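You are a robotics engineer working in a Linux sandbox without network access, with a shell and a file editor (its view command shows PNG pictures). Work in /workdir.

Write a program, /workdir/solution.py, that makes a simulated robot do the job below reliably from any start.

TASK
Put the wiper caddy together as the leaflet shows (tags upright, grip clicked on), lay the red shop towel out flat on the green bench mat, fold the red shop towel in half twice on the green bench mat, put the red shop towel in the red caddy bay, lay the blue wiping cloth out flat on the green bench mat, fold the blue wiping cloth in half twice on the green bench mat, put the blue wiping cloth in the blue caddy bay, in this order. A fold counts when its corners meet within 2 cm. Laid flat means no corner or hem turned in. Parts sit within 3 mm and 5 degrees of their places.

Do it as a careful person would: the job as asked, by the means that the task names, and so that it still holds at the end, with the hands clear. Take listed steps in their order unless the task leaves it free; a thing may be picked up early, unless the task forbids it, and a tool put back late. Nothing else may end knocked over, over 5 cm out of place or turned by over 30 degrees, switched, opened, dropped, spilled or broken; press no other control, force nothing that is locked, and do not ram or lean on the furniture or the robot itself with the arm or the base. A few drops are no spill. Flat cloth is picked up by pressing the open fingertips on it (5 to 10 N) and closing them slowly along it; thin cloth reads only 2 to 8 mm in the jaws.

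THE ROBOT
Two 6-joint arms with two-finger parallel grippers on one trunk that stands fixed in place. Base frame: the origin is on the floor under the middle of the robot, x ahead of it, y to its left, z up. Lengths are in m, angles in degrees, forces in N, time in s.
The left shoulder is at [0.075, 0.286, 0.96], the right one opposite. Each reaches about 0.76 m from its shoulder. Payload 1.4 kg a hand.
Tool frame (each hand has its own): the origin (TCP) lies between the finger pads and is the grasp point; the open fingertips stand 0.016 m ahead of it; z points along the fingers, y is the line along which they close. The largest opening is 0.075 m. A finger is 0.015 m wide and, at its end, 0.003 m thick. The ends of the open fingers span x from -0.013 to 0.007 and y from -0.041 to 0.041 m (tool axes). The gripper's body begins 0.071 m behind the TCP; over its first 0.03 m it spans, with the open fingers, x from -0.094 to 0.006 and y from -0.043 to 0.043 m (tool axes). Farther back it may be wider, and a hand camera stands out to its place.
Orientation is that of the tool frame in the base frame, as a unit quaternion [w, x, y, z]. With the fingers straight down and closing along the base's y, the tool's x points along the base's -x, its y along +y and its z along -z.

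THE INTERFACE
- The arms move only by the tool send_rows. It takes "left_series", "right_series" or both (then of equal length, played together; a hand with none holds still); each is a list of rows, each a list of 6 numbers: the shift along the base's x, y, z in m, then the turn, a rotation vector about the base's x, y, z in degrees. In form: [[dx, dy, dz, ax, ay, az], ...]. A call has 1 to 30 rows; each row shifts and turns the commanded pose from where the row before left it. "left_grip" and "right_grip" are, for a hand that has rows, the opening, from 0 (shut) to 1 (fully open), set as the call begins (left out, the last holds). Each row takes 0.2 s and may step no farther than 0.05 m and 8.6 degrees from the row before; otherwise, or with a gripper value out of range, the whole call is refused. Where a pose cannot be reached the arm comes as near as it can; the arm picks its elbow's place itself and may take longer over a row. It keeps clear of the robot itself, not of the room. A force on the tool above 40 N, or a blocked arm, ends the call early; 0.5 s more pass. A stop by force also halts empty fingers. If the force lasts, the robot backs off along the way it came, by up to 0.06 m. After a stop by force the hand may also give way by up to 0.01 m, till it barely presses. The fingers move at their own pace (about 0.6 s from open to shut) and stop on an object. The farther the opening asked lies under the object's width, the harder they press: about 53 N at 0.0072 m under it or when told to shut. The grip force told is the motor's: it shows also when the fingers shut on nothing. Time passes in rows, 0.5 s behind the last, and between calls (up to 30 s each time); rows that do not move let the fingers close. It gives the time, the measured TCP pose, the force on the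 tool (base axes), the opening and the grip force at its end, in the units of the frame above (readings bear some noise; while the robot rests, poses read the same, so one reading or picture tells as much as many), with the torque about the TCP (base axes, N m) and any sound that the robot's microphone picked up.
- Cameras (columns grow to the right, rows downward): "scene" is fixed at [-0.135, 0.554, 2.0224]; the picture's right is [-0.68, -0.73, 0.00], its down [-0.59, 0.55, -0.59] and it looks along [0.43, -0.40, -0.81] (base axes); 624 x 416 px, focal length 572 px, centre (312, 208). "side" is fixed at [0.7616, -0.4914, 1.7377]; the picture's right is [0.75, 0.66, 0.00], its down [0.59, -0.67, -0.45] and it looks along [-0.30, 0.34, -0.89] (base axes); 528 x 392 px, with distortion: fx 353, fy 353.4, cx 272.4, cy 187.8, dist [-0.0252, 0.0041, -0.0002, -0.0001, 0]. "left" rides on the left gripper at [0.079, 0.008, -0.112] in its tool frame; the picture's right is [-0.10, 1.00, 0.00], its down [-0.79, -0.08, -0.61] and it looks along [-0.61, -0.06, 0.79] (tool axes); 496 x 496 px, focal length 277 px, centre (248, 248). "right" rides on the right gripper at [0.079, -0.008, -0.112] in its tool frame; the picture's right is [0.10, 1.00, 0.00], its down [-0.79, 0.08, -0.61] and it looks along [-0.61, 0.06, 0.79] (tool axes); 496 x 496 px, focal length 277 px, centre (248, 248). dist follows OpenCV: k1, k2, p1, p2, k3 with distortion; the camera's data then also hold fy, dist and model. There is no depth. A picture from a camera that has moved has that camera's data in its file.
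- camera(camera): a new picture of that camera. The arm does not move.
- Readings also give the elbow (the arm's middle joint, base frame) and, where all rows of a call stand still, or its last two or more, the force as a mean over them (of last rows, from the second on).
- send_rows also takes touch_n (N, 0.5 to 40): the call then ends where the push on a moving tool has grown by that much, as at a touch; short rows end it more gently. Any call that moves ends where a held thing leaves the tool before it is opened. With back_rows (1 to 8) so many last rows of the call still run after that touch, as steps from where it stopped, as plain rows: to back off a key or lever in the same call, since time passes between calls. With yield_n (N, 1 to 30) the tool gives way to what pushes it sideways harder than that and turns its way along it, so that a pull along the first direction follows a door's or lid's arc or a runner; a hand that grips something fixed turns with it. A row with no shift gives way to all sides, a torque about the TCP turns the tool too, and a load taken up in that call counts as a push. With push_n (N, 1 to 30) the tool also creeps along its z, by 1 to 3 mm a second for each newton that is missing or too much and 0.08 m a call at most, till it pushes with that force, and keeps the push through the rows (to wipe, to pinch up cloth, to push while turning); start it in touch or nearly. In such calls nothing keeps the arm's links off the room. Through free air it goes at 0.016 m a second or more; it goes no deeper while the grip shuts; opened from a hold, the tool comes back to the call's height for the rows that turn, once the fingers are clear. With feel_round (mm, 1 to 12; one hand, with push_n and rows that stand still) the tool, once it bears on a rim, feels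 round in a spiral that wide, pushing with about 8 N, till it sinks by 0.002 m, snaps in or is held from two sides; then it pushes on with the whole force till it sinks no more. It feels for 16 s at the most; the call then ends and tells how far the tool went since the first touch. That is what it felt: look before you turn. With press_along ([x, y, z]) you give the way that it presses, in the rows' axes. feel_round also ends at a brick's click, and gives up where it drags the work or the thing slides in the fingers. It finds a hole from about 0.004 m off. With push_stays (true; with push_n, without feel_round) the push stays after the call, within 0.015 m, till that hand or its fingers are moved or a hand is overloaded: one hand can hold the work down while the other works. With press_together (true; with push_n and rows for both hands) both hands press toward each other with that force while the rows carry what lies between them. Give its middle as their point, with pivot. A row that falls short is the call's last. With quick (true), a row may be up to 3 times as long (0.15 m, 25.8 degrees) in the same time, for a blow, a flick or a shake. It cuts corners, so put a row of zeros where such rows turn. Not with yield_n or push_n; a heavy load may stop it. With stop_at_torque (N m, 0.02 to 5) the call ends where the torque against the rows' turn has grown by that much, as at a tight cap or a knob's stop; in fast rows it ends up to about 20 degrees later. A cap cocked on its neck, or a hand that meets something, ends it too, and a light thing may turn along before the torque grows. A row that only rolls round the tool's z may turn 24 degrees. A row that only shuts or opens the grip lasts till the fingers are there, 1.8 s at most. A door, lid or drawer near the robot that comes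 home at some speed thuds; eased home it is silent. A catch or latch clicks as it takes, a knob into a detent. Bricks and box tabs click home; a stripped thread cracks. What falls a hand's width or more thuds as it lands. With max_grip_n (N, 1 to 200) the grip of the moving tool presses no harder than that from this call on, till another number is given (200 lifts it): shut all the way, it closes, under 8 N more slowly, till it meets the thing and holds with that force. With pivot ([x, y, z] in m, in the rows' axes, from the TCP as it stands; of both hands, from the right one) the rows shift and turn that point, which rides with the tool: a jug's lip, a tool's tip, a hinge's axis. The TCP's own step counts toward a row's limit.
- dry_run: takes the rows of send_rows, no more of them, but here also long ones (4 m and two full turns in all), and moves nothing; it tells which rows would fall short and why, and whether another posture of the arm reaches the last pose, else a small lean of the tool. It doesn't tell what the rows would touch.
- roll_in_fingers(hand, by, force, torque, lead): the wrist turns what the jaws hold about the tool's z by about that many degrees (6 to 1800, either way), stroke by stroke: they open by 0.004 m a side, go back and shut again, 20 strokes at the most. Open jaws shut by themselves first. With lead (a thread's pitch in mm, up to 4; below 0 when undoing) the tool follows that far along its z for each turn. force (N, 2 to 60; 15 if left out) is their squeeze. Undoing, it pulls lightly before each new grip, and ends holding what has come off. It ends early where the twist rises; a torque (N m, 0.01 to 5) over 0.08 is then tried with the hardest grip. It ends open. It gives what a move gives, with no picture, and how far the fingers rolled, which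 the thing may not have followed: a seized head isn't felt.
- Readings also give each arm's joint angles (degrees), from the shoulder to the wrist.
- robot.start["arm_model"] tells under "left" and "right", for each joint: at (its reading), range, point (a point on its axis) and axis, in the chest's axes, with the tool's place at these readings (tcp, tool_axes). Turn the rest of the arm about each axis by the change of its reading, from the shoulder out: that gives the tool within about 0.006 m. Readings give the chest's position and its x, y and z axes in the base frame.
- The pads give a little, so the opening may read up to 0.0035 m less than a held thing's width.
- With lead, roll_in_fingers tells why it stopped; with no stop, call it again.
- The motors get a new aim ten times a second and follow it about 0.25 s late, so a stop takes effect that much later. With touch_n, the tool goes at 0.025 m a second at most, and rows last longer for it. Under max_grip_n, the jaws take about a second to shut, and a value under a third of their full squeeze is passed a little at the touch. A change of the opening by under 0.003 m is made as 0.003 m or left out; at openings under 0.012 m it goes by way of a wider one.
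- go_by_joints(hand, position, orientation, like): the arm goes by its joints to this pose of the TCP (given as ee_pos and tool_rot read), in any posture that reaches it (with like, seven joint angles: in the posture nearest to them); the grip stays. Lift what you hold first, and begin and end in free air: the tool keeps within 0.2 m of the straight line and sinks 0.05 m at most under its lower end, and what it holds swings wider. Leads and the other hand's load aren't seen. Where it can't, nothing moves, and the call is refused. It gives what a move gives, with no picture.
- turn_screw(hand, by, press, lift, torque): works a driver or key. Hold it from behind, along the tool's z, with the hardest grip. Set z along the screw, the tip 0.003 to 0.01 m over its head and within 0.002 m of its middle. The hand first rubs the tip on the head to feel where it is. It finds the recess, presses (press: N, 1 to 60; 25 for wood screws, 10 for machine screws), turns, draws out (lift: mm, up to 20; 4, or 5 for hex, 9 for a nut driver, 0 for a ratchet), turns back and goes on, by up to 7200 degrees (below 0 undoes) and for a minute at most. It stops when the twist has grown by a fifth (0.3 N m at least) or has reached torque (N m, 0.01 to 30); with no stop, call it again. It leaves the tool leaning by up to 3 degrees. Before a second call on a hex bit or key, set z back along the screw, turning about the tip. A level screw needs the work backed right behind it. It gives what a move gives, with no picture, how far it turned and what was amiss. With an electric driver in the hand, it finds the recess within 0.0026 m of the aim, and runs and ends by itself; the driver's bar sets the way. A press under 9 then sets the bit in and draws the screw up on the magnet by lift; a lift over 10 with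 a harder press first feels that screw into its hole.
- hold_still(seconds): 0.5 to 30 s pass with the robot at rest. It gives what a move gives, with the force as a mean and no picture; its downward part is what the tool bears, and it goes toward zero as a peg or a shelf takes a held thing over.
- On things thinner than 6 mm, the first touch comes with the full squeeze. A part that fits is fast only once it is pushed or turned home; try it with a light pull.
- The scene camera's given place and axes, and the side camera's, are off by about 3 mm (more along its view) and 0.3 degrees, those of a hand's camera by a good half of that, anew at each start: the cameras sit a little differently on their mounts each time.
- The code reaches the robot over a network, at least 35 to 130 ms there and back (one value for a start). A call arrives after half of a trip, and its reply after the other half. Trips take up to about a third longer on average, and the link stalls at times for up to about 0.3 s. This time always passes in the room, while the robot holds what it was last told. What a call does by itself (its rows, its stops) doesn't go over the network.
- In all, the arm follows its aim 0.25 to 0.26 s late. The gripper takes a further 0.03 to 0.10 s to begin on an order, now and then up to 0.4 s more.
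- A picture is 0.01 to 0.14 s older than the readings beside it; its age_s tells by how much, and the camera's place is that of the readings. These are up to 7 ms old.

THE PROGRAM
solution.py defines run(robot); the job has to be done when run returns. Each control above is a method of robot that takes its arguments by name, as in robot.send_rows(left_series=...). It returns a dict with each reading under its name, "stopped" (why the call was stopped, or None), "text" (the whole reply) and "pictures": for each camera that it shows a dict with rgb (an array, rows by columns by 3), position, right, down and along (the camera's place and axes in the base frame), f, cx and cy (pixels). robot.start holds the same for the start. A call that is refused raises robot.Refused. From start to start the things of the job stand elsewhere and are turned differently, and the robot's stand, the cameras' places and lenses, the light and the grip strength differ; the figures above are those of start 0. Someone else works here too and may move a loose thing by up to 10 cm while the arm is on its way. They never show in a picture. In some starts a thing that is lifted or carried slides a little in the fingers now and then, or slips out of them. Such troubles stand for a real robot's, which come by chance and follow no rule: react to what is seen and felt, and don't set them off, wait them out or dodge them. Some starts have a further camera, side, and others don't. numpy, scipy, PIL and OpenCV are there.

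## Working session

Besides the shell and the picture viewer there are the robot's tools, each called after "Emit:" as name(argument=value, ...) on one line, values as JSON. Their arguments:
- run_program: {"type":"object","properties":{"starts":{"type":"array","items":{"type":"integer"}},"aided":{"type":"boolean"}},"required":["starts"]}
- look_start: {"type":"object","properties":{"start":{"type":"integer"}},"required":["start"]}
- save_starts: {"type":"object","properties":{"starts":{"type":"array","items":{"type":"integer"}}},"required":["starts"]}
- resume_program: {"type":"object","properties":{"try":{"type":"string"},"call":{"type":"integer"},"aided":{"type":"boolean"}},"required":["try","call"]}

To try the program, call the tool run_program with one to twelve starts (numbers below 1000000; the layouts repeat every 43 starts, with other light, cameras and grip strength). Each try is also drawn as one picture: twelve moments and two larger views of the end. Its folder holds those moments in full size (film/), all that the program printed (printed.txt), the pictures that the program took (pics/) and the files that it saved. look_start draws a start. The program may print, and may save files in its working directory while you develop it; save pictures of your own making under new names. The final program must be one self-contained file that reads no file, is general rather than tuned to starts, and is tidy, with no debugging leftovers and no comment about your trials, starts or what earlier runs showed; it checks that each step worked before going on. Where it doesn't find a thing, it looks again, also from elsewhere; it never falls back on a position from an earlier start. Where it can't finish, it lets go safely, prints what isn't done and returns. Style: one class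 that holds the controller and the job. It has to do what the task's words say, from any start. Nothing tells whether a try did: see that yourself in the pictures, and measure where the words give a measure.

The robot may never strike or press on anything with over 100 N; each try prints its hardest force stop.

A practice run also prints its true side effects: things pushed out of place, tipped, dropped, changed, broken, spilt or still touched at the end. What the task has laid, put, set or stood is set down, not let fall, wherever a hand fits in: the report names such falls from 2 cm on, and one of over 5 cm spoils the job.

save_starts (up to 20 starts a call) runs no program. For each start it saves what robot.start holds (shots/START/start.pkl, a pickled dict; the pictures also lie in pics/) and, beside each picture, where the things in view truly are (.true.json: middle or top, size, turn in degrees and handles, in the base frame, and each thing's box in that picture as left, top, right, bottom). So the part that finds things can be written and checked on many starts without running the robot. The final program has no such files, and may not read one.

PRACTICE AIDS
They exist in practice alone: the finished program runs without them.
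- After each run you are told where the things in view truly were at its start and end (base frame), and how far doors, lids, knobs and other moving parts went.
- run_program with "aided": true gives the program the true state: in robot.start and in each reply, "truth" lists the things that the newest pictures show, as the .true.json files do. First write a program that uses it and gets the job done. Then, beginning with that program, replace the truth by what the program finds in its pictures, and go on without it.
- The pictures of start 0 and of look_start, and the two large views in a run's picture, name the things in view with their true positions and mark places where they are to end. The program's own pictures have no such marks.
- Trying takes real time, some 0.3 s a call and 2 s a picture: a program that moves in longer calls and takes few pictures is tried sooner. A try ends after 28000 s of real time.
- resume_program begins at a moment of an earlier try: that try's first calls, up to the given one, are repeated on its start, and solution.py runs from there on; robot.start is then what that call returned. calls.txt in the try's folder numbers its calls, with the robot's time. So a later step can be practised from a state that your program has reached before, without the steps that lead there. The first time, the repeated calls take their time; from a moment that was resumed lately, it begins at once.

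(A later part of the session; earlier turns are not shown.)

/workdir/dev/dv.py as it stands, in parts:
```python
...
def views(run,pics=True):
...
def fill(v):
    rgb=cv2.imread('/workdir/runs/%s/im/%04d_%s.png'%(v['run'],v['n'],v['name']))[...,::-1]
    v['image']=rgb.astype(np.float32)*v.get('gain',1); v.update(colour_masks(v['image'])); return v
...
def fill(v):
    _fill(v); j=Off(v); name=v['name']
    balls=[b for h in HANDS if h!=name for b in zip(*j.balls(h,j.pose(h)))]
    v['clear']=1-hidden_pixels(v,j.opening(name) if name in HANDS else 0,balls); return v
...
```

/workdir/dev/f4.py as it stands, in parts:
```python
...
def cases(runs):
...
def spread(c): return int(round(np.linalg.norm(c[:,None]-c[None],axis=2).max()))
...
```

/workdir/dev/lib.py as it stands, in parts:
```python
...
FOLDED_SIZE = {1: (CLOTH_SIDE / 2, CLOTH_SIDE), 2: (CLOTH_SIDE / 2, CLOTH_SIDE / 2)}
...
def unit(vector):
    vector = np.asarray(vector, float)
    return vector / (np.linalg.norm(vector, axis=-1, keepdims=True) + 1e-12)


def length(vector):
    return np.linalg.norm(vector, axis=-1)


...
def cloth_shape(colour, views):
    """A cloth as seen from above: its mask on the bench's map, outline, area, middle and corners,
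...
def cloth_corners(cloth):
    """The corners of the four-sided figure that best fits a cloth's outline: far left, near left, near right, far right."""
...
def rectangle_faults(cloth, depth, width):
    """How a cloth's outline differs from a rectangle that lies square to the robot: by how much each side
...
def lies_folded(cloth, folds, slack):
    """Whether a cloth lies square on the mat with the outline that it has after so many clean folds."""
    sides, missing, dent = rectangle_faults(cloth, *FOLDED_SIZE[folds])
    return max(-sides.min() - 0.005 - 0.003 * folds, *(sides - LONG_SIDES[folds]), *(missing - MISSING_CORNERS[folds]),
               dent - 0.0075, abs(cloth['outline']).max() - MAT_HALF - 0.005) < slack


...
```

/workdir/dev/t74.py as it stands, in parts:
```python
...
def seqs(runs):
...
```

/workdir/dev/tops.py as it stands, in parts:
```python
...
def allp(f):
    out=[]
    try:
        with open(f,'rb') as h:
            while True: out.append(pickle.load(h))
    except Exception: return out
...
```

View /workdir/v/a.png

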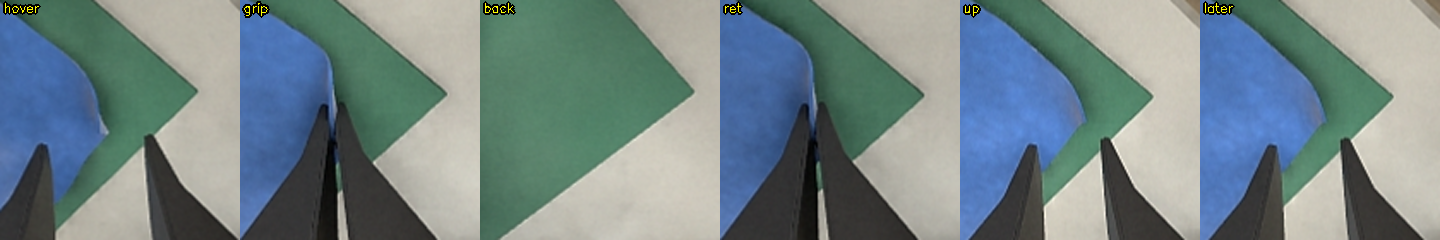

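```bash
cd /workdir; ls dev | tr '\n' ' '; cat dev/devlib.py 2>/dev/null | head -80; cat build.sh; grep -v "^STROKE\|^PINCH" runs/057_start317/dev.txt | head -40 | cut -c1-220
```

```text
__pycache__ acts.py base0.py cal004.pkl cal004b.pkl crop.py cz.py devtail.py dv.py ed.py f1.py f2.py f3.py f4.py f5.py flat0.pkl flat1.pkl go.sh guard.py hands.py im.py kin.py last.sh lib.py logbot.py m.py mock.py p1.py parts.py pin.py pin2.py pin3.py rect.py res.sh roll.py see.sh see2.sh sel.py seq.sh sim0.py t1.py t10.py t11.py t12.py t13.py t14.py t15.py t16.py t17.py t18.py t19.py t2.py t20.py t21.py t22.py t23.py t24.py t25.py t3.py t30.py t31.py t32.py t33.py t34.py t35.py t36.py t37.py t38.py t39.py t4.py t40.py t41.py t42.py t43.py t44.py t45.py t46.py t47.py t48.py t5.py t50.py t51.py t52.py t53.py t54.py t6.py t60.py t61.py t62.py t63.py t64.npy t64.py t65.py t66.py t67.py t68.py t69.py t7.py t70.py t71.py t72.py t73.py t74.py t75.py t76.py t77.py t78.py t79.py t8.py t80.py t9.py tips.py tops.py vis0.py zc.py zz.py #!/bin/bash
# usage: build.sh [experiment.py]   (no argument: the final program)
cd /workdir
if [ -n "$1" ]; then cat src/[1-8]*.py dev/devtail.py "$@" > solution.py; else cat src/*.py > solution.py; fi
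cat src/[1-8]*.py > dev/lib.py
python3 -m py_compile solution.py
1 park 9r 2s t=2 | l [255.0, 438.9, 248.9] e[-1.6, 1.2, -1.1] F[-1.1, -0.6, -1.7] op 75.0/0 | r [254.9, -437.4, 248.5] e[-1.7, 0.3, -1.5] F[0.4, 1.0, -1.1] op 75.0/0  
4 calibrate 11r 3s t=6 | l [-96.8, 68.9, 317.9] e[-1.7, -0.5, 2.9] F[-2.0, 2.2, -1.5] op 75.0/0  
5 look left support 185 innov [ 1.2 -1.1 -1.6] [-0.9   3.   -0.84] 
6 calibrate 8r 2s t=8 | l [-15.0, 13.0, 234.7] e[-0.4, -0.6, -0.3] F[-2.1, 1.4, -1.0] op 75.0/0  
7 look left support 199 innov [ 0.8 -1.2  1.8] [ 0.09  0.1  -0.3 ] 
8 calibrate 15r 4s t=12 | l [-45.0, 12.7, 214.6] e[0.5, 0.9, -2.9] F[-1.0, 1.3, -1.2] op 75.0/0  
9 look left support 205 innov [ 1.3  0.5 -2. ] [0.16 0.28 0.11] 
10 calibrate 8r 2s t=14 | l [-75.0, 174.7, 219.2] e[1.2, 2.5, 0.1] F[-0.1, -0.7, 0.3] op 75.0/0  
11 look left support 214 innov [-2.1 -0.4 -0.4] [ 0.02  0.05 -0.01] 
12 park 11r 2s t=17 | l [-173.0, 444.6, 250.5] e[-2.3, -0.1, 0.4] F[-1.7, -1.2, -0.8] op 75.0/0  
13 calibrate 10r 3s t=20 | r [-98.7, -65.6, 311.5] e[-1.5, 1.9, -4.0] F[-1.8, -1.3, -2.3] op 75.0/0  
14 look right support 187 innov [ 7.3 -8.9 -2. ] [-2.02  0.54  2.44] 
15 calibrate 7r 2s t=22 | r [-19.1, -33.1, 233.8] e[-2.2, -2.0, 0.1] F[1.3, 0.7, 0.1] op 75.0/0  
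16 look right support 198 innov [-0.4 -0.9 -0. ] [-0.07  0.16 -0.12] 
17 calibrate 15r 3s t=26 | r [-40.8, 1.1, 216.4] e[-1.1, 0.3, -2.4] F[2.8, 1.8, 1.4] op 75.0/0  
18 look right support 207 innov [ 1.8 -2.5  0.6] [-0.05 -0.01  0.11] 
19 calibrate 8r 2s t=28 | r [-76.1, -171.5, 220.2] e[1.6, 0.4, 0.8] F[1.9, 0.8, 0.3] op 75.0/0  
20 look right support 213 innov [-0.9  3.1 -1.1] [-0.04 -0.09  0.27] 
21 fly 8r 2s t=31 | r [-80.6, -250.7, 320.2] e[0.3, 0.2, -1.3] F[-0.9, -1.0, -1.1] op 75.0/0  
22 look right support 140 innov [-1.7 -0.7  0.2] [0.31 0.11 0.04] 
23 look right support 140 innov [ 2.7 -1.2 -1. ] [0.22 0.33 0.13] caddy [  39.9 -304.9] -0.04
24 park 6r 2s t=34 | r [-166.4, -436.0, 251.5] e[2.3, 0.5, 1.5] F[1.4, -0.6, -0.1] op 75.0/0  
### MARK cal call 26 real 52 sim 33.6
VAR 0.007 0.025
ACT blue
27 whole_cloth 4r 4s t=38 | l [-96.7, 323.8, 276.5] e[-0.1, 2.3, 0.1] F[-0.9, -0.1, -1.7] op 75.0/0 | r [-167.0, -435.7, 251.0] e[1.7, 0.8, 1.0] F[0.3, 0.2, 0.0] op 75.0/0  
28 look left support 142 innov [ 0.9 -2.6  0.9] [-0.36 -0.46  0.14] caddy [  39.9 -304.9] -0.04
TOP 28 blue 0.0188 0.21 [[136, 147, 108, 170], [27, 4, 4, 13], 19] t=38
HANG top [[86, 318, 1], [148, 254, 4], [177, 239, 1], [139, 438, 1]] [ 33.  89. 121. 131. 184. 203.]
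### MARK seen call 28 real 58 sim 38.1
29 park 1r 2s t=41 | r [-167.0, -435.6, 251.0] e[1.7, 0.8, 1.0] F[1.0, 0.9, 0.2] op 75.0/0  
30 hover 11r 5s t=44 | l [147.5, 392.5, 35.0] e[0.0, -0.2, -0.0] F[4.1, 0.0, -1.0] op 50.1/0 {'max_grip_n': 200} 
31 press 8r 9s t=46 | l [148.5, 393.0, 20.8] e[17.9, 2.2, 27.6] F[-0.2, -0.4, 7.6] op 50.1/0  
32 nip 1r 31s t=51 | l [147.8, 391.7, 20.7] e[17.2, 0.9, 27.4] F[-0.9, -0.6, 7.9] op 3.1/17  
33 pinch 3r 8s t=53 | l [145.4, 393.2, 45.8] e[-1.8, -1.7, -5.3] F[2.0, 0.1, -0.2] op 3.1/16  
35 trail_over_mat 35r 45s t=61 | l [3.7, 157.2, 31.4] e[3.9, -2.7, 5.5] F[-0.5, -0.2, 1.0] op 2.8/14  
36 let_go 1r 5s t=62 | l [1.6, 158.3, 29.7] e[1.8, -1.7, 3.8] F[-1.6, -0.2, -0.1] op 49.8/0  
37 let_go 2r 3s t=63 | l [1.8, 158.3, 106.0] e[1.8, -1.6, -0.1] F[0.0, 0.1, -0.7] op 49.8/0  
38 survey 8r 2s t=65 | l [-127.9, 132.1, 327.2] e[1.4, 1.2, -2.9] F[-0.4, -0.3, -1.5] op 0.0/44 | r [-128.8, -130.2, 328.4] e[0.9, 0.1, -1.6] F[-1.4, -2.0, -2.0] op 0.0/44  
39 look left support 195 innov [ 0.6 -0.3  0.2] [0.08 0.18 0.02] caddy [  39.9 -304.8] -0.03
```

```bash
cd /workdir; cat dev/tops.py | head -60; cat dev/t78.py dev/t77.py 2>/dev/null | head -50
```

```text
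"""tops.py run starts... : rectified surveys, one row per start (robot at the bottom)"""
from dv import *
def allp(f):
    out=[]
    try:
        with open(f,'rb') as h:
            while True: out.append(pickle.load(h))
    except Exception: return out
def topview(vs,lo=(-0.24,-0.21),hi=(0.21,0.24),step=0.002):
    G=level_grid(lo,hi,step,CLOTH_TOP)[::-1,::-1]; im=np.zeros(G.shape); best=np.full(G.shape[:2],9.0)
    for v in vs:
        if 'image' not in v: fill(v)
        px=project(v,G); d=np.where(sample(v['clear'].astype(np.float32),px)>0.99,length(G-v['camera'][0]),9.0)
        m=d<best; im[m]=sample(v['image'],px)[m]; best=np.minimum(best,d)
    px=lambda p:(int((G[0,0,1]-p[1])/step),int((G[0,0,0]-p[0])/step))
    return bgr(im),px
if __name__=='__main__':
    rows=[]; step=float(sys.argv[2]); N=int(sys.argv[3])
    for s in sys.argv[4:]:
        run='%s_start%s'%(sys.argv[1],s); V=views(run,False); C=allp('/workdir/runs/%s/cloths.pkl'%run); P=dict(allp('/workdir/runs/%s/plans.pkl'%run)); row=[]
        for n,c in C:
            ns=c.get('ns') or [k for k in V if n-5<=k<=n and 'tool' in V[k] and V[k]['tool'][0][2]>0.15]
            im,px=topview([V[k] for k in ns],step=step); nm=NAME[c['colour']]
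            if nm in V[n]['truth']:
                for k,p in enumerate(true(V[n],nm,'own_corners')): cv2.circle(im,px(p),2,[(0,255,255),(255,255,255),(0,0,0),(255,0,255)][k],-1)
            for h,pose in P.get(n,{}).items(): cv2.line(im,px(carried(pose,[0,0.016,0.016])),px(carried(pose,[0,-0.016,0.016])),(0,255,0),1)
            row.append(label(im,'%s/%d %.2f'%(s,n,V[n]['truth'].get(nm,{}).get('lies_open',0))))
        rows+=row+[row[0]*0]*(-len(row)%N)
    cv2.imwrite('/workdir/v/a.png',montage(rows,N))
from tops import *
from t74 import seqs
def fit(c):
    # offset of each corner from the square through the other three
    o=[]
    for k in range(4):
        r=np.delete(c[:,:2],k,0); D=length(r[:,None]-r[None]); a,b=np.unravel_index(D.argmax(),D.shape); m=(r[a]+r[b])/2; opp=r[3-a-b]
        o.append(389-length(c[k,:2]-opp))
    return np.array(o)
rows=[]
for d,S in seqs(sys.argv[1:]):
    P=dict(allp(d+'/plans.pkl')); groups=[]
    for e in S:
        if e[1] in('red','blue') or not groups: groups.append([])
        groups[-1].append(e)
    for g in groups:
        end=next((i for i,e in enumerate(g) if e[2]>0.95),None)
        if end is None: continue
        H=[[] for _ in range(4)]
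        for (n,_,_,c),nx in zip(g[:end],g[1:]):
            if nx[1][:1] in 'SCP' and nx[1]: continue
            for h,p in P.get(n,{}).items():
                t=carried(p,0.016*Z)*1000
                for k in range(4):
                    r=c[k]-t; u,v=abs(r@p[1][:,1]),abs(r[:2]@unit(p[1][:2,0]))
                    if length(r[:2])<48: H[k].append('%s%d/%d'%('L' if nx[1].startswith('lay') else 'D',u,v))
        c=g[end][3]; m=c[:,:2].mean(0); rad=length(c[:,:2]-m); o=fit(c)
        for k in range(4): rows.append((c[k,2],int(o[k]),d[14:17],d[-3:],g[end][0],H[k]))
for name,f in (('none',lambda h:not h),('D only',lambda h:h and all(x[0]=='D' for x in h)),('D+L',lambda h:any(x[0]=='D' for x in h) and any(x[0]=='L' for x in h)),('L1',lambda h:len(h)==1 and h[0][0]=='L'),('L2+',lambda h:len(h)>1 and all(x[0]=='L' for x in h))):
    z=np.array([r[:2] for r in rows if f(r[5])]); print(name,len(z),'z>=10 %.2f z>=14 %.2f'%((z[:,0]>=10).mean(),(z[:,0]>=14).mean()),'diag short>15 %.2f'%(z[:,1]>15).mean()) if len(z) else 0
for r in sorted(rows,reverse=True)[:26]: print(*r)
from tops import *
D=pickle.load(open('flat0.pkl','rb'))+pickle.load(open('flat1.pkl','rb')); R=[]
for r,s,n,T,o,S,cams,op,area in D:
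    tips,blunt,short,dent=hem_faults({'outline':o}); q=cloth_corners({'outline':o}); U=np.vstack(S)
    for k in range(4):
        near=U[length(U-q[k])<0.04]
        if len(near): R.append((k,T[k,2]*1000,length(near[:,None]-o[length(o-q[k])<0.08]).min(1).max()*1000,blunt[k]*1000,length(T[k,:2]-q[k])*1000))
R=np.array(R)
for k in range(4):
    print('corner',k)
    for lo,hi in ((0,6),(6,10),(10,14),(14,18),(18,40)):
        m=R[(R[:,0]==k)&(R[:,1]>=lo)&(R[:,1]<hi)]
        if len(m): print('  z',lo,hi,len(m),'bump',np.percentile(m[:,2],[5,25,50,75,95]).round(1),'blunt',np.percentile(m[:,3],[5,50,95]).round(1),'off',np.percentile(m[:,4],[50,95]).round())
```

```bash
cd /workdir/dev; python3 t78.py 057 2>&1 | head -6; cat t74.py | head -20; cat > t81.py <<'EOF'
from tops import *
from t74 import seqs
for d,S in seqs(sys.argv[1:]):
    print(d[-3:],end=' ')
    for n,a,op,c in S:
        if op>0.93: print('%s[%s]'%(a.replace(' ','').replace('lay','L')[:3],' '.join('%d'%z for z in c[:,2])),end='')
        else: print(' '+a.replace(' ','').replace('lay','L').replace('fold','F')[:3],end=' ')
    print()
EOF
python3 t81.py 057 | cut -c1-700
```

```text
D only 1 z>=10 1.00 z>=14 0.00 diag short>15 0.00
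D+L 13 z>=10 0.31 z>=14 0.15 diag short>15 0.15
L1 11 z>=10 0.18 z>=14 0.09 diag short>15 0.18
L2+ 31 z>=10 0.16 z>=14 0.10 diag short>15 0.26
26 29 057 304 352 ['D30/17', 'L33/9', 'L9/16', 'L23/8']
20 13 057 322 172 ['L23/24', 'L16/21', 'L28/20']
import sys,glob,numpy as np,collections
def seqs(runs):
  for run in runs:
    for d in sorted(glob.glob('/workdir/runs/%s_start*'%run)):
        S=[]; act=''
        for l in open(d+'/dev.txt'):
            w=l.split()
            if l.startswith('ACT'): act=''.join(w[1:])
            if l.startswith('NOWIPE'): act+='n'
            if l.startswith('TOP'): n=int(w[1]); op=float(w[4]) if w[4]!='None' else 0
            if l.startswith('HANG top'):
                c=np.array(eval(l[l.index('[['):l.index(']]')+2])); S.append((n,act,op,c)); act=''
        yield d,S
if __name__=='__main__':
  T=collections.defaultdict(list)
  for d,S in seqs(sys.argv[1:]):
    for (n0,a0,o0,c0),(n,a,o,c) in zip(S,S[1:]):
        if o>0.7:
            m=c-c.mean(0); k=np.argsort(np.arctan2(m[:,1],m[:,0])%(2*np.pi))
            T[a].append(np.r_[c[k,2],c0[k,2] if o0>0.7 else [np.nan]*4])
301  blu    L-1  L-1  L1n  L-1  L1n  L-1  L-1  L1  L-1  S1 S-1[8 3 7 12] S1  F1  F2  sto  red    L-1  L1  L-1 S1[10 8 4 5] F1  L-1  S1 S-1[8 7 3 3]
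302  red    L-1  S1  L1  S-1  S1  P-1  P1  C1 S-1[3 7 3 3]S1[5 7 3 3] F1  F2  L-1 S1[3 8 12 3]S-1[3 10 8 3] F1  F2  L-1  L1  L-1  L1  L-1  C1  C-1 
303  blu    L-1  L-1  L-1  L-1  L-1  L-1  L-1  L1  C-1  C1 S-1[13 14 3 16]S1[13 14 3 16] F1  L-1 S1[13 13 3 14]S-1[12 12 3 14] F1  L-1 S1[13 18 3 14]S-1[10 16 3 14] F1  F2  red    L-1  L1  S-1 S1[6 3 9 5]P-1[3 3 10 6] F1  F2  L-1 
304  red    L-1  L-1  L1n  L-1  L-1  L1  L-1  C1  L1n S-1[7 3 4 3] F1  F2  blu    L-1  L1n  L-1  L1  C-1 S1[8 8 3 26]S-1[3 11 3 20]P1[3 11 3 21] C1 S-1[3 8 3 19]S1[3 9 3 20]
309  blu    L-1  L1n  L-1  L1n  L-1 S1[3 8 8 5] F1  F2  L-1 S1[3 6 4 4] F1  F2  L-1  L1  C-1 S1[3 12 5 9] F1  F2  red    L-1  L1  S-1  S1  L-1 
317  blu    L1n  L-1  L1n  L-1  L1n  L-1  L-1  L1n  L-1  L1  C-1  S1 S-1[8 3 7 18]K1[7 3 7 18] C-1 S1[7 3 6 21]S-1[6 3 7 19]K1[7 3 7 11]P1[6 3 7 11] C1 S-1[6 3 7 17]S1[6 3 7 17] L-1 S1[8 3 5 16] C-1 S1[6 3 6 17]S-1[8 3 6 19]K1[8 3 5 10]P1[7 3 5 9] C-1  S1 
318  red    L-1  L1  L-1  L-1  L-1  L-1  S1  S-1  L1 S-1[12 3 6 8] F1  F2  L-1  L1  L-1  L1n  L-1  C1 S-1[19 6 7 17]S1[15 6 7 12] F1  F2  blu   
319  blu    L-1  L-1  L1n  L1n  L-1  L1n  L-1 S1[13 3 9 3]S-1[14 3 9 3]P1[12 3 11 3]P-1[8 3 10 3] C1 S-1[9 3 8 3]S1[8 3 8 3] C-1 S1[8 3 7 3]S-1[8 3 5 3] L1 S-1[6 3 6 3]S1[6 3 6 3]P1[6 3 7 3]P-1[6 3 7 3] C1 S-1[8 3 5 3]S1[7 3 5 3] C-1 S1[6 3 8 3]S-1[6 3 6 3] L-1 S1[6 3 6 3]
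320  red    L1n  L-1  L-1  L1n S-1[3 13 3 3]S1[3 12 3 3]S-1[3 13 3 3] F1  L-1 S1[7 12 4 3] F1  L-1  S1  C-1 S1[3 21 3 3]S-1[3 17 4 3] F1  L-1  S1 S-1[3 15 3 3]P-1[3 15 3 3] F1  F2  L-1  L1  L-1  C1  C-1 
322  red    L-1  L1  L-1  L1n  L1n  L-1  L1n  C-1  L-1 S1[20 10 3 5] F1  L1  L-1  L1  L-1  S1 S-1[6 7 3 9] L1  C-1  S1 S-1[17 6 3 9] F1  L1  L-1  L1  L-1  L1 
326  red    L1n  L-1  L1 S-1[4 3 6 3] F1  L-1 S1[3 2 3 3] F1  L1  L-1  L1  L-1 S1[3 10 3 3]S-1[3 10 3 3]P-1[3 10 3 3] C1 S-1[3 10 3 3]S1[3 10 3 3] F1  F2  L-1 S1[3 10 3 5]S-1[3 10 3 4] F1  F2  blu   
328  red    L-1  L1n  S-1  C1 S-1[15 4 15 3] L-1  L-1  L1n  L-1  S1  L1  S-1  S1  L-1  S1  S-1  L1  S-1 S1[9 3 11 3] C-1  L1  S-1 S1[4 3 11 3]P-1[5 3 8 3] C-1 S1[3 10 11 3] L1  S-1 S1[3 6 11 3] C-1 S1[3 3 11 3]S-1[3 3 7 3]K2[3 4 7 3]
```

```bash
cd /workdir/dev; ls ../runs/057_start317/pics | head -6; ls ../runs/057_start317; python3 t77.py | cut -c1-150; cat t69.py; python3 t69.py 2 055 056 057 2>&1 | cut -c1-190
```

```text
000_left.json
000_left.png
000_right.json
000_right.png
000_scene.json
000_scene.png
calls.txt
cloths.pkl
dev.txt
film
film.png
im
log.pkl
pics
plans.pkl
printed.txt
solution.py
st
views.pkl
corner 0
  z 0 6 167 bump [ 1.8  2.7  3.3  5.1 10.2] blunt [-0.5  1.5  6.9] off [ 4. 20.]
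  z 6 10 75 bump [2.1 3.  3.6 4.5 6.2] blunt [-1.8 -0.4  4.8] off [ 3. 11.]
  z 10 14 25 bump [ 3.2  4.2  5.   6.5 13.6] blunt [-3.1 -0.3  3.7] off [ 5. 14.]
  z 14 18 14 bump [4.3 4.8 5.8 7.3 9.1] blunt [-1.6  2.2  6. ] off [10. 19.]
  z 18 40 1 bump [8.1 8.1 8.1 8.1 8.1] blunt [6.2 6.2 6.2] off [19. 19.]
corner 1
  z 0 6 160 bump [1.5 2.9 3.6 5.2 8.8] blunt [-2.   0.2  7.1] off [ 4. 17.]
  z 6 10 40 bump [2.8 3.3 4.5 6.  8.2] blunt [-2.8 -0.3  5.6] off [ 4. 16.]
  z 10 14 44 bump [3.3 3.7 4.3 5.5 8.1] blunt [-1.6  2.6  5.1] off [10. 19.]
  z 14 18 14 bump [3.9 4.5 5.1 5.7 6.3] blunt [-1.5  2.8 12.2] off [ 6. 22.]
  z 18 40 24 bump [4.6 5.3 6.7 7.4 9. ] blunt [ 3.8 10.5 13.4] off [11. 18.]
corner 2
  z 0 6 171 bump [1.5 2.8 3.7 4.7 9. ] blunt [-1.6  0.2  7.5] off [ 4. 24.]
  z 6 10 45 bump [2.6 3.  4.1 5.9 8.4] blunt [-2.6  0.3  6.1] off [ 4. 30.]
  z 10 14 19 bump [ 2.4  3.   4.5  5.4 10.5] blunt [-0.1  1.6  9.6] off [ 4. 16.]
  z 14 18 22 bump [ 4.4  5.1  5.9  6.7 16.1] blunt [-0.6  5.2 16.4] off [ 7. 30.]
  z 18 40 25 bump [4.  4.9 5.3 6.1 9.1] blunt [ 3.1 13.4 16.6] off [18. 30.]
corner 3
  z 0 6 202 bump [ 1.9  2.8  4.   6.4 16.5] blunt [-0.9  1.2  4.1] off [ 3. 14.]
  z 6 10 31 bump [ 2.7  3.5  4.7  5.9 21.9] blunt [-1.8 -0.6  0.7] off [3. 9.]
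  z 10 14 29 bump [ 4.8  5.3  6.2 13.2 22.8] blunt [-2.3 -0.   2.9] off [ 6. 10.]
  z 14 18 18 bump [6.9 7.5 7.9 8.8 9.4] blunt [-0.7  0.9  3.4] off [ 8. 13.]
  z 18 40 2 bump [7.7 8.1 8.5 9.  9.4] blunt [0.6 0.8 1.1] off [13. 16.]
import sys,pickle,numpy as np
from f4 import *
from lib import *
def cl(d,n):
    f=open(d+'/cloths.pkl','rb')
    while True:
        k,c=pickle.load(f)
        if k==n: return c
for c in cases(sys.argv[2:]):
    if sys.argv[1]=='1' and 'fold1' in c and c['afold1']<0.045:
        s=c['fold1']; k=cl(c['d'],c['nfold1']); print(c['d'][-3:],c['nfold1'],int(max(length(s[0]-s[1]),length(s[2]-s[3]))),'OK ' if lies_folded(k,1,0) else '-- ',str(c['ffold1']).replace(' ',''),int(abs(k['outline']).max()*1000))
    if sys.argv[1]=='2' and 'fold2' in c and spread(c['fold2'])<60:
        k=cl(c['d'],c['nfold2']); print(c['d'][-3:],c['nfold2'],spread(c['fold2']),'OK ' if lies_folded(k,2,0) else '-- ',str(c['ffold2']).replace(' ',''),int(abs(k['outline']).max()*1000))
258 323 17 --  [[132,143,134,126],[6,6,8,1],6] 148
259 213 15 --  [[148,152,131,108],[4,7,16,4],10] 151
260 285 27 --  [[142,142,140,123],[5,4,8,8],5] 153
261 411 20 --  [[141,144,139,135],[5,3,8,7],6] 151
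266 172 13 OK  [[137,136,142,132],[8,2,5,4],6] 151
274 332 33 OK  [[139,135,139,128],[2,2,4,1],4] 148
275 240 16 --  [[141,142,133,133],[3,3,7,2],5] 154
277 217 10 --  [[138,133,141,125],[4,4,5,11],8] 151
277 384 9 OK  [[133,137,138,130],[2,3,6,2],4] 150
283 215 32 --  [[150,143,137,141],[11,11,4,3],10] 148
285 278 18 --  [[134,135,140,130],[13,4,5,5],9] 147
285 485 32 --  [[160,162,136,117],[15,15,8,1],12] 144
305 576 40 --  [[137,150,136,135],[15,7,9,11],11] 153
307 379 13 OK  [[145,138,133,131],[2,6,4,0],4] 151
307 546 21 OK  [[129,138,135,133],[3,5,6,2],6] 151
308 338 10 OK  [[135,139,134,133],[2,3,5,0],5] 150
312 571 26 --  [[156,151,131,122],[7,15,4,1],10] 148
314 350 12 OK  [[141,134,136,128],[3,4,6,4],4] 147
314 549 14 OK  [[137,132,133,127],[1,7,4,0],7] 147
315 282 11 OK  [[140,134,135,131],[5,3,4,1],5] 151
315 548 29 --  [[146,140,129,125],[9,5,10,6],7] 147
321 289 16 OK  [[134,138,135,131],[1,3,7,1],5] 150
321 455 24 --  [[141,141,141,131],[5,5,12,5],8] 148
323 373 17 --  [[151,135,135,132],[12,4,4,1],8] 153
323 485 25 --  [[141,145,148,130],[4,11,6,8],9] 150
323 690 38 --  [[139,143,147,139],[7,7,7,9],8] 160
324 574 30 --  [[126,144,135,129],[4,8,11,9],8] 150
301 241 17 OK  [[136,138,139,128],[2,1,8,1],5] 150
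302 301 21 --  [[151,140,135,131],[8,12,4,1],8] 156
303 310 21 OK  [[138,138,137,128],[5,4,6,2],4] 144
303 462 17 --  [[144,144,137,130],[4,5,7,4],4] 145
304 235 9 OK  [[141,137,137,130],[5,4,5,1],3] 150
309 244 16 --  [[147,138,140,130],[1,8,5,3],6] 158
309 333 29 OK  [[137,136,144,130],[3,3,3,4],3] 150
318 220 9 --  [[144,141,132,121],[3,4,8,7],6] 154
318 375 17 OK  [[141,137,135,130],[3,7,6,6],5] 154
320 331 34 --  [[141,143,134,132],[8,5,8,6],6] 148
326 400 27 OK  [[141,136,134,130],[9,7,8,6],6] 151
```

```bash
cd /workdir/dev; sed -n 1,32p f4.py | cut -c1-260; cat > t82.py <<'EOF'
import sys,pickle,numpy as np
from f4 import *
for c in cases(sys.argv[1:]):
    if 'fold2' in c and 19<spread(c['fold2'])<60:
        s=c['fold2']; f=c['fold1']; m=np.r_[np.median(s[:,:2],0),0]
        print(c['d'][-3:],c['nfold2'],spread(c['fold2']),'z',c['flat'][:,2] if 'flat' in c else None,'f1',f[1]-f[0],f[2]-f[3],'f2',str((s-m).astype(int).tolist()).replace(' ',''))
EOF
python3 t82.py 055 056 057
```

```text
import sys,glob,re,numpy as np
np.set_printoptions(linewidth=200)
def cases(runs):
  for run in runs:
    for d in sorted(glob.glob('/workdir/runs/%s_start*'%run),key=lambda d:int(d.split('start')[1])):
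      L=open(d+'/dev.txt').read().split('\n'); act=None; last=None; case=None
      for i,l in enumerate(L):
        w=l.split()
        if l.startswith('ACT') and w[1] not in('miss','lost'):
            act=w[1]
            if act=='fold1':
                if case: yield case
                c=last[1]; o=np.argsort(c[:,1]); r=o[:2][np.argsort(c[o[:2],0])]; lf=o[2:][np.argsort(c[o[2:],0])]
                order=[r[0],r[1],lf[1],lf[0]]   # R-top(near), R-bottom(far), L-bottom, L-top
                case={'d':d,'flat':c[order],'nflat':last[0],'fflat':last[2]}
        if l.startswith('TOP'): n=int(w[1]); f=eval(l[l.index('[['):l.index(' t=')]) if '[[' in l else None; area=float(w[3])
        if l.startswith('HANG'):
            c=np.array(eval(l[l.index('[['):l.index(']]')+2]))
            if w[1]=='top': last=(n,c,f)
            if case and act in('fold1','fold2','stow'):
                k=act if w[1]=='top' else w[1]; case[k]=c[order]; case['n'+k]=n; case['f'+k]=f; case['a'+k]=area
                if w[1] in('top','bay'): act=None
      if case: yield case
def spread(c): return int(round(np.linalg.norm(c[:,None]-c[None],axis=2).max()))
def rel(c): return ' '.join('%3d,%3d,%2d'%tuple(p) for p in (c-np.r_[np.median(c,0)[:2],0]).round())
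if __name__=='__main__':
  for c in cases(sys.argv[1:]):
    if 'fold2' in c and spread(c['fold2'])<60:
        s=c['fold1']; print(c['d'][-3:],c['nfold2'],'F1 top-bot R %3d,%3d,%3d L %3d,%3d,%3d'%(*(s[0]-s[1]),*(s[3]-s[2])),'| F2',spread(c['fold2']),'\t',rel(c['fold2']),'| bay %d\t'%spread(c['bay'])+rel(c['bay']) if 'bay' in c else '')
260 285 27 z [3 4 3 8] f1 [12 -8  0] [-1 -6 -7] f2 [[7,-19,3],[7,1,3],[-7,2,6],[-11,-1,11]]
261 411 20 z [3 3 3 3] f1 [-2  0 -2] [2 6 1] f2 [[7,-1,3],[1,3,3],[-5,1,10],[-1,-16,9]]
274 332 33 z [3 3 3 5] f1 [-3 -7 -2] [-2 -3  0] f2 [[23,-17,4],[2,1,3],[-4,2,6],[-2,-1,9]]
283 215 32 z [3 4 3 3] f1 [ 0 -1 -2] [21 -5 -4] f2 [[-6,-17,3],[8,11,4],[6,0,13],[-21,0,5]]
285 485 32 z [3 3 3 3] f1 [ 2  2 -1] [20  0  0] f2 [[5,-8,5],[9,8,3],[-5,8,3],[-17,-10,3]]
305 576 40 z [ 5 10  3  3] f1 [-17  10  -4] [-2 17  6] f2 [[1,9,8],[1,4,10],[-1,-4,20],[-5,-31,8]]
307 546 21 z [12  3  3  3] f1 [  4  -5 -11] [-2 -5 -1] f2 [[11,-3,3],[-9,3,3],[-2,-2,16],[2,2,13]]
312 571 26 z [5 3 4 3] f1 [-2  4  0] [ 0  1 -2] f2 [[-2,-3,4],[13,3,3],[2,5,3],[-9,-10,3]]
315 548 29 z [ 5 12  7  3] f1 [13 15 -5] [ 4  6 -1] f2 [[3,-5,3],[12,8,7],[-3,5,3],[-4,-15,8]]
321 455 24 z [3 3 3 3] f1 [ 1  1 -2] [-6  6  0] f2 [[1,-7,5],[12,7,3],[-2,7,10],[-1,-12,9]]
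323 485 25 z [3 6 9 6] f1 [-2 -4 -2] [-5 -4 -6] f2 [[9,-6,3],[5,6,6],[-5,6,3],[-15,-7,11]]
323 690 38 z [3 3 5 3] f1 [-4  4  1] [31 -5  9] f2 [[-4,-17,3],[-1,-5,3],[1,5,13],[8,18,9]]
324 574 30 z [15 13  3 12] f1 [ -3   0 -19] [ 14   8 -19] f2 [[1,-17,3],[-1,5,8],[5,7,20],[-1,-5,23]]
302 301 21 z [10  3  3  8] f1 [-1 -1 -9] [-3 -2 -5] f2 [[5,-2,3],[2,2,4],[-2,3,5],[-14,-5,10]]
303 310 21 z [16  3 14 10] f1 [-7 -3 -5] [ -5   0 -16] f2 [[1,0,3],[-1,5,3],[-5,0,3],[3,0,22]]
309 333 29 z [ 3 12  5  9] f1 [-1 -3 -2] [-3  2 -6] f2 [[14,-4,3],[0,2,4],[-13,1,4],[0,-1,10]]
320 331 34 z [ 3  3  3 15] f1 [-1  6 -1] [  4  15 -14] f2 [[13,-1,3],[2,1,3],[-2,2,6],[-6,-25,17]]
326 400 27 z [ 3 10  3  4] f1 [-3  3 -1] [ 2  1 -3] f2 [[-7,1,10],[8,6,11],[6,-12,24],[-6,-1,32]]
```

```bash
cd /workdir/dev; cat > t83.py <<'EOF'
from tops import *
from f4 import cases,spread
R=[]; cache={}
for c in cases(sys.argv[1:]):
    if 'fold2' in c and spread(c['fold2'])<60:
        run=c['d'].split('/')[-1]
        if run not in cache: cache={run:(views(run,False),dict(allp(c['d']+'/cloths.pkl')))}
        V,C=cache[run]; n=c['nfold2']; k=C[n]
        ns=k.get('ns') or [i for i in V if n-5<=i<=n and 'tool' in V[i] and V[i]['tool'][0][2]>0.15]
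        q=cloth_corners(k); left=unit(q[0]+q[1]-q[2]-q[3]); ah=np.array([left[1],-left[0]]); out=[]
        for i in ns[:2]:
            v=V[i]; fill(v); o=cloth_shape(k['colour'],[v])['outline']; m=(o-q[1])@ah<0.03
            out.append(((o[m]-q[1])@left).max()*1000)
        R.append((c['fold2'][:,2].max(),round(out[1]-out[0],1),spread(c['fold2']),lies_folded(k,2,0),run[-3:]))
for r in sorted(R): print(*r,end=' | ')
EOF
python3 t83.py 055 056 057
```

```text
4 3.6 26 False 312 | 5 4.5 32 False 285 | 8 5.2 29 False 315 | 8 6.1 13 True 266 | 8 7.2 9 True 304 | 8 8.1 9 False 318 | 9 3.2 16 True 321 | 9 4.5 10 True 308 | 9 5.2 16 False 309 | 9 5.8 10 False 277 | 9 6.1 33 True 274 | 10 4.5 21 False 302 | 10 5.0 11 True 315 | 10 5.1 16 False 275 | 10 5.5 20 False 261 | 10 5.7 24 False 321 | 10 7.0 29 True 309 | 10 7.4 12 True 314 | 11 3.1 27 False 260 | 11 4.2 25 False 323 | 11 7.3 9 True 277 | 11 10.5 13 True 307 | 12 1.7 15 False 259 | 13 1.9 32 False 283 | 13 3.6 38 False 323 | 13 6.7 18 False 285 | 14 9.9 17 False 323 | 15 3.0 17 True 318 | 15 5.6 14 True 314 | 16 4.2 21 True 307 | 16 7.5 17 False 258 | 17 2.9 17 False 303 | 17 4.9 34 False 320 | 18 6.7 17 True 301 | 20 4.1 40 False 305 | 22 8.4 21 True 303 | 23 4.7 30 False 324 | 32 16.1 27 True 326 | 
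```

```bash
cd /workdir/dev; cat > t84.py <<'EOF'
import sys,pickle,numpy as np
from f4 import *
from lib import *
from tops import allp
R=[]
for c in cases(sys.argv[1:]):
    if 'fold1' in c and c['afold1']<0.045:
        s=c['fold1']; k=dict(allp(c['d']+'/cloths.pkl'))[c['nfold1']]; a,b,d=rectangle_faults(k,*FOLDED_SIZE[1])
        R.append((int(max(length(s[0]-s[1]),length(s[2]-s[3]))),'+' if lies_folded(k,1,0) else '-',str((a*1000).round().astype(int).tolist()+(b*1000).round().astype(int).tolist()+[round(d*1000)]).replace(', ',' '),int(b.sum()*1000),spread(c['fold2']) if 'fold2' in c and spread(c['fold2'])<60 else ''))
for r in sorted(R,key=lambda r:r[0]):
    if r[0]<34: print(*r)
print(len(R))
EOF
python3 t84.py 055 056 057
```

```text
2 + [2 7 1 4 1 4 3 2 4] 9 
3 + [0 8 4 3 1 5 4 2 4] 12 13
3 + [1 8 1 -1 1 5 5 1 7] 12 
3 + [0 5 1 3 1 4 5 0 6] 10 
3 + [2 7 -1 5 1 3 3 1 5] 8 11
4 + [0 5 -3 1 3 4 3 1 4] 10 
4 + [1 7 1 3 1 4 6 1 6] 11 
4 + [3 5 3 6 4 1 4 2 3] 11 16
4 + [2 5 1 2 1 4 8 2 5] 15 9
4 + [1 4 3 6 1 2 6 2 4] 11 13
4 + [5 4 2 3 3 5 5 2 4] 15 26
4 - [3 4 3 5 3 10 4 3 7] 20 27
5 + [2 3 2 6 2 3 4 2 3] 10 
5 + [-3 5 2 4 2 4 5 2 4] 11 10
5 + [4 6 3 -3 0 6 6 1 4] 13 12
5 + [2 4 2 5 2 3 3 2 2] 9 9
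6 + [3 6 1 5 1 5 5 3 3] 14 20
7 + [2 6 2 6 0 3 4 2 3] 9 33
7 + [2 10 1 5 1 3 3 2 3] 9 
7 + [4 8 3 4 4 4 3 2 3] 13 
7 + [1 5 3 3 0 3 3 1 3] 8 14
7 + [5 7 1 -1 4 6 6 0 4] 16 
7 + [4 8 3 1 0 6 6 3 5] 15 16
7 + [3 5 6 4 2 3 4 2 3] 10 29
8 + [0 2 0 7 1 4 4 1 4] 10 
8 + [2 5 4 7 1 4 7 2 5] 14 24
8 + [3 5 2 4 1 6 4 1 4] 13 25
8 + [2 10 3 3 1 8 5 3 5] 17 
9 + [4 4 4 4 3 5 3 2 4] 12 
9 + [5 8 0 1 3 5 5 0 4] 13 21
9 + [2 7 1 3 1 5 6 1 4] 13 9
10 + [3 5 3 6 2 4 3 2 3] 10 17
11 + [3 2 -6 5 0 9 3 1 7] 13 17
11 - [8 15 -13 -1 4 5 7 3 5] 18 
11 + [2 5 2 4 1 4 4 2 3] 10 
12 + [5 5 2 6 1 3 3 2 3] 9 
12 - [3 9 2 -5 6 12 5 1 8] 23 
12 + [3 10 1 3 1 5 5 0 4] 11 21
12 + [3 0 3 5 1 4 3 2 3] 10 16
13 + [-2 3 3 6 2 4 6 2 5] 14 10
13 + [7 10 -3 2 4 6 5 4 6] 18 
14 - [1 13 0 0 1 7 13 3 9] 24 27
14 + [4 8 0 5 2 4 3 1 6] 11 
14 + [3 8 5 2 0 6 5 3 4] 13 18
14 - [2 15 5 4 2 11 9 3 8] 24 
14 + [1 2 -2 4 2 3 4 1 7] 10 17
15 - [3 13 2 2 1 10 4 2 7] 17 
16 + [2 7 0 5 1 6 7 2 5] 16 21
16 + [1 3 2 6 1 8 4 1 5] 14 17
16 - [6 15 3 1 2 13 4 2 9] 20 
18 - [0 12 0 6 1 4 5 1 6] 11 
19 - [-1 10 1 3 0 20 2 0 14] 22 
20 + [1 7 5 2 4 4 3 3 3] 13 32
20 - [5 12 -3 1 5 8 10 1 8] 23 40
20 + [3 8 2 4 1 4 4 3 3] 13 29
20 + [-1 8 4 4 2 7 6 1 6] 16 17
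20 - [2 15 -2 0 1 10 4 1 8] 17 
20 - [0 12 5 -1 1 9 6 3 7] 18 34
21 - [2 6 -1 4 3 10 4 0 7] 17 32
21 - [0 14 4 2 6 9 6 3 7] 23 
22 - [4 13 6 1 3 5 14 3 11] 25 15
23 - [0 7 3 6 2 11 2 2 8] 16 
24 - [-3 4 2 6 1 13 7 3 11] 23 30
24 - [5 7 -6 5 1 15 9 1 10] 26 
25 - [6 18 -1 -1 2 6 14 6 12] 28 
26 - [-1 26 3 3 3 19 16 8 15] 45 
26 - [2 4 3 1 2 13 6 0 10] 21 
26 - [7 2 13 6 2 2 9 3 7] 15 
30 - [18 1 -4 0 1 11 6 1 8] 19 
31 - [19 9 -2 6 2 9 4 0 7] 15 
32 - [0 -10 6 3 3 5 6 2 8] 15 38
33 - [12 15 4 6 2 16 9 3 12] 28 
33 - [1 16 13 1 0 4 25 1 17] 30 
75
```

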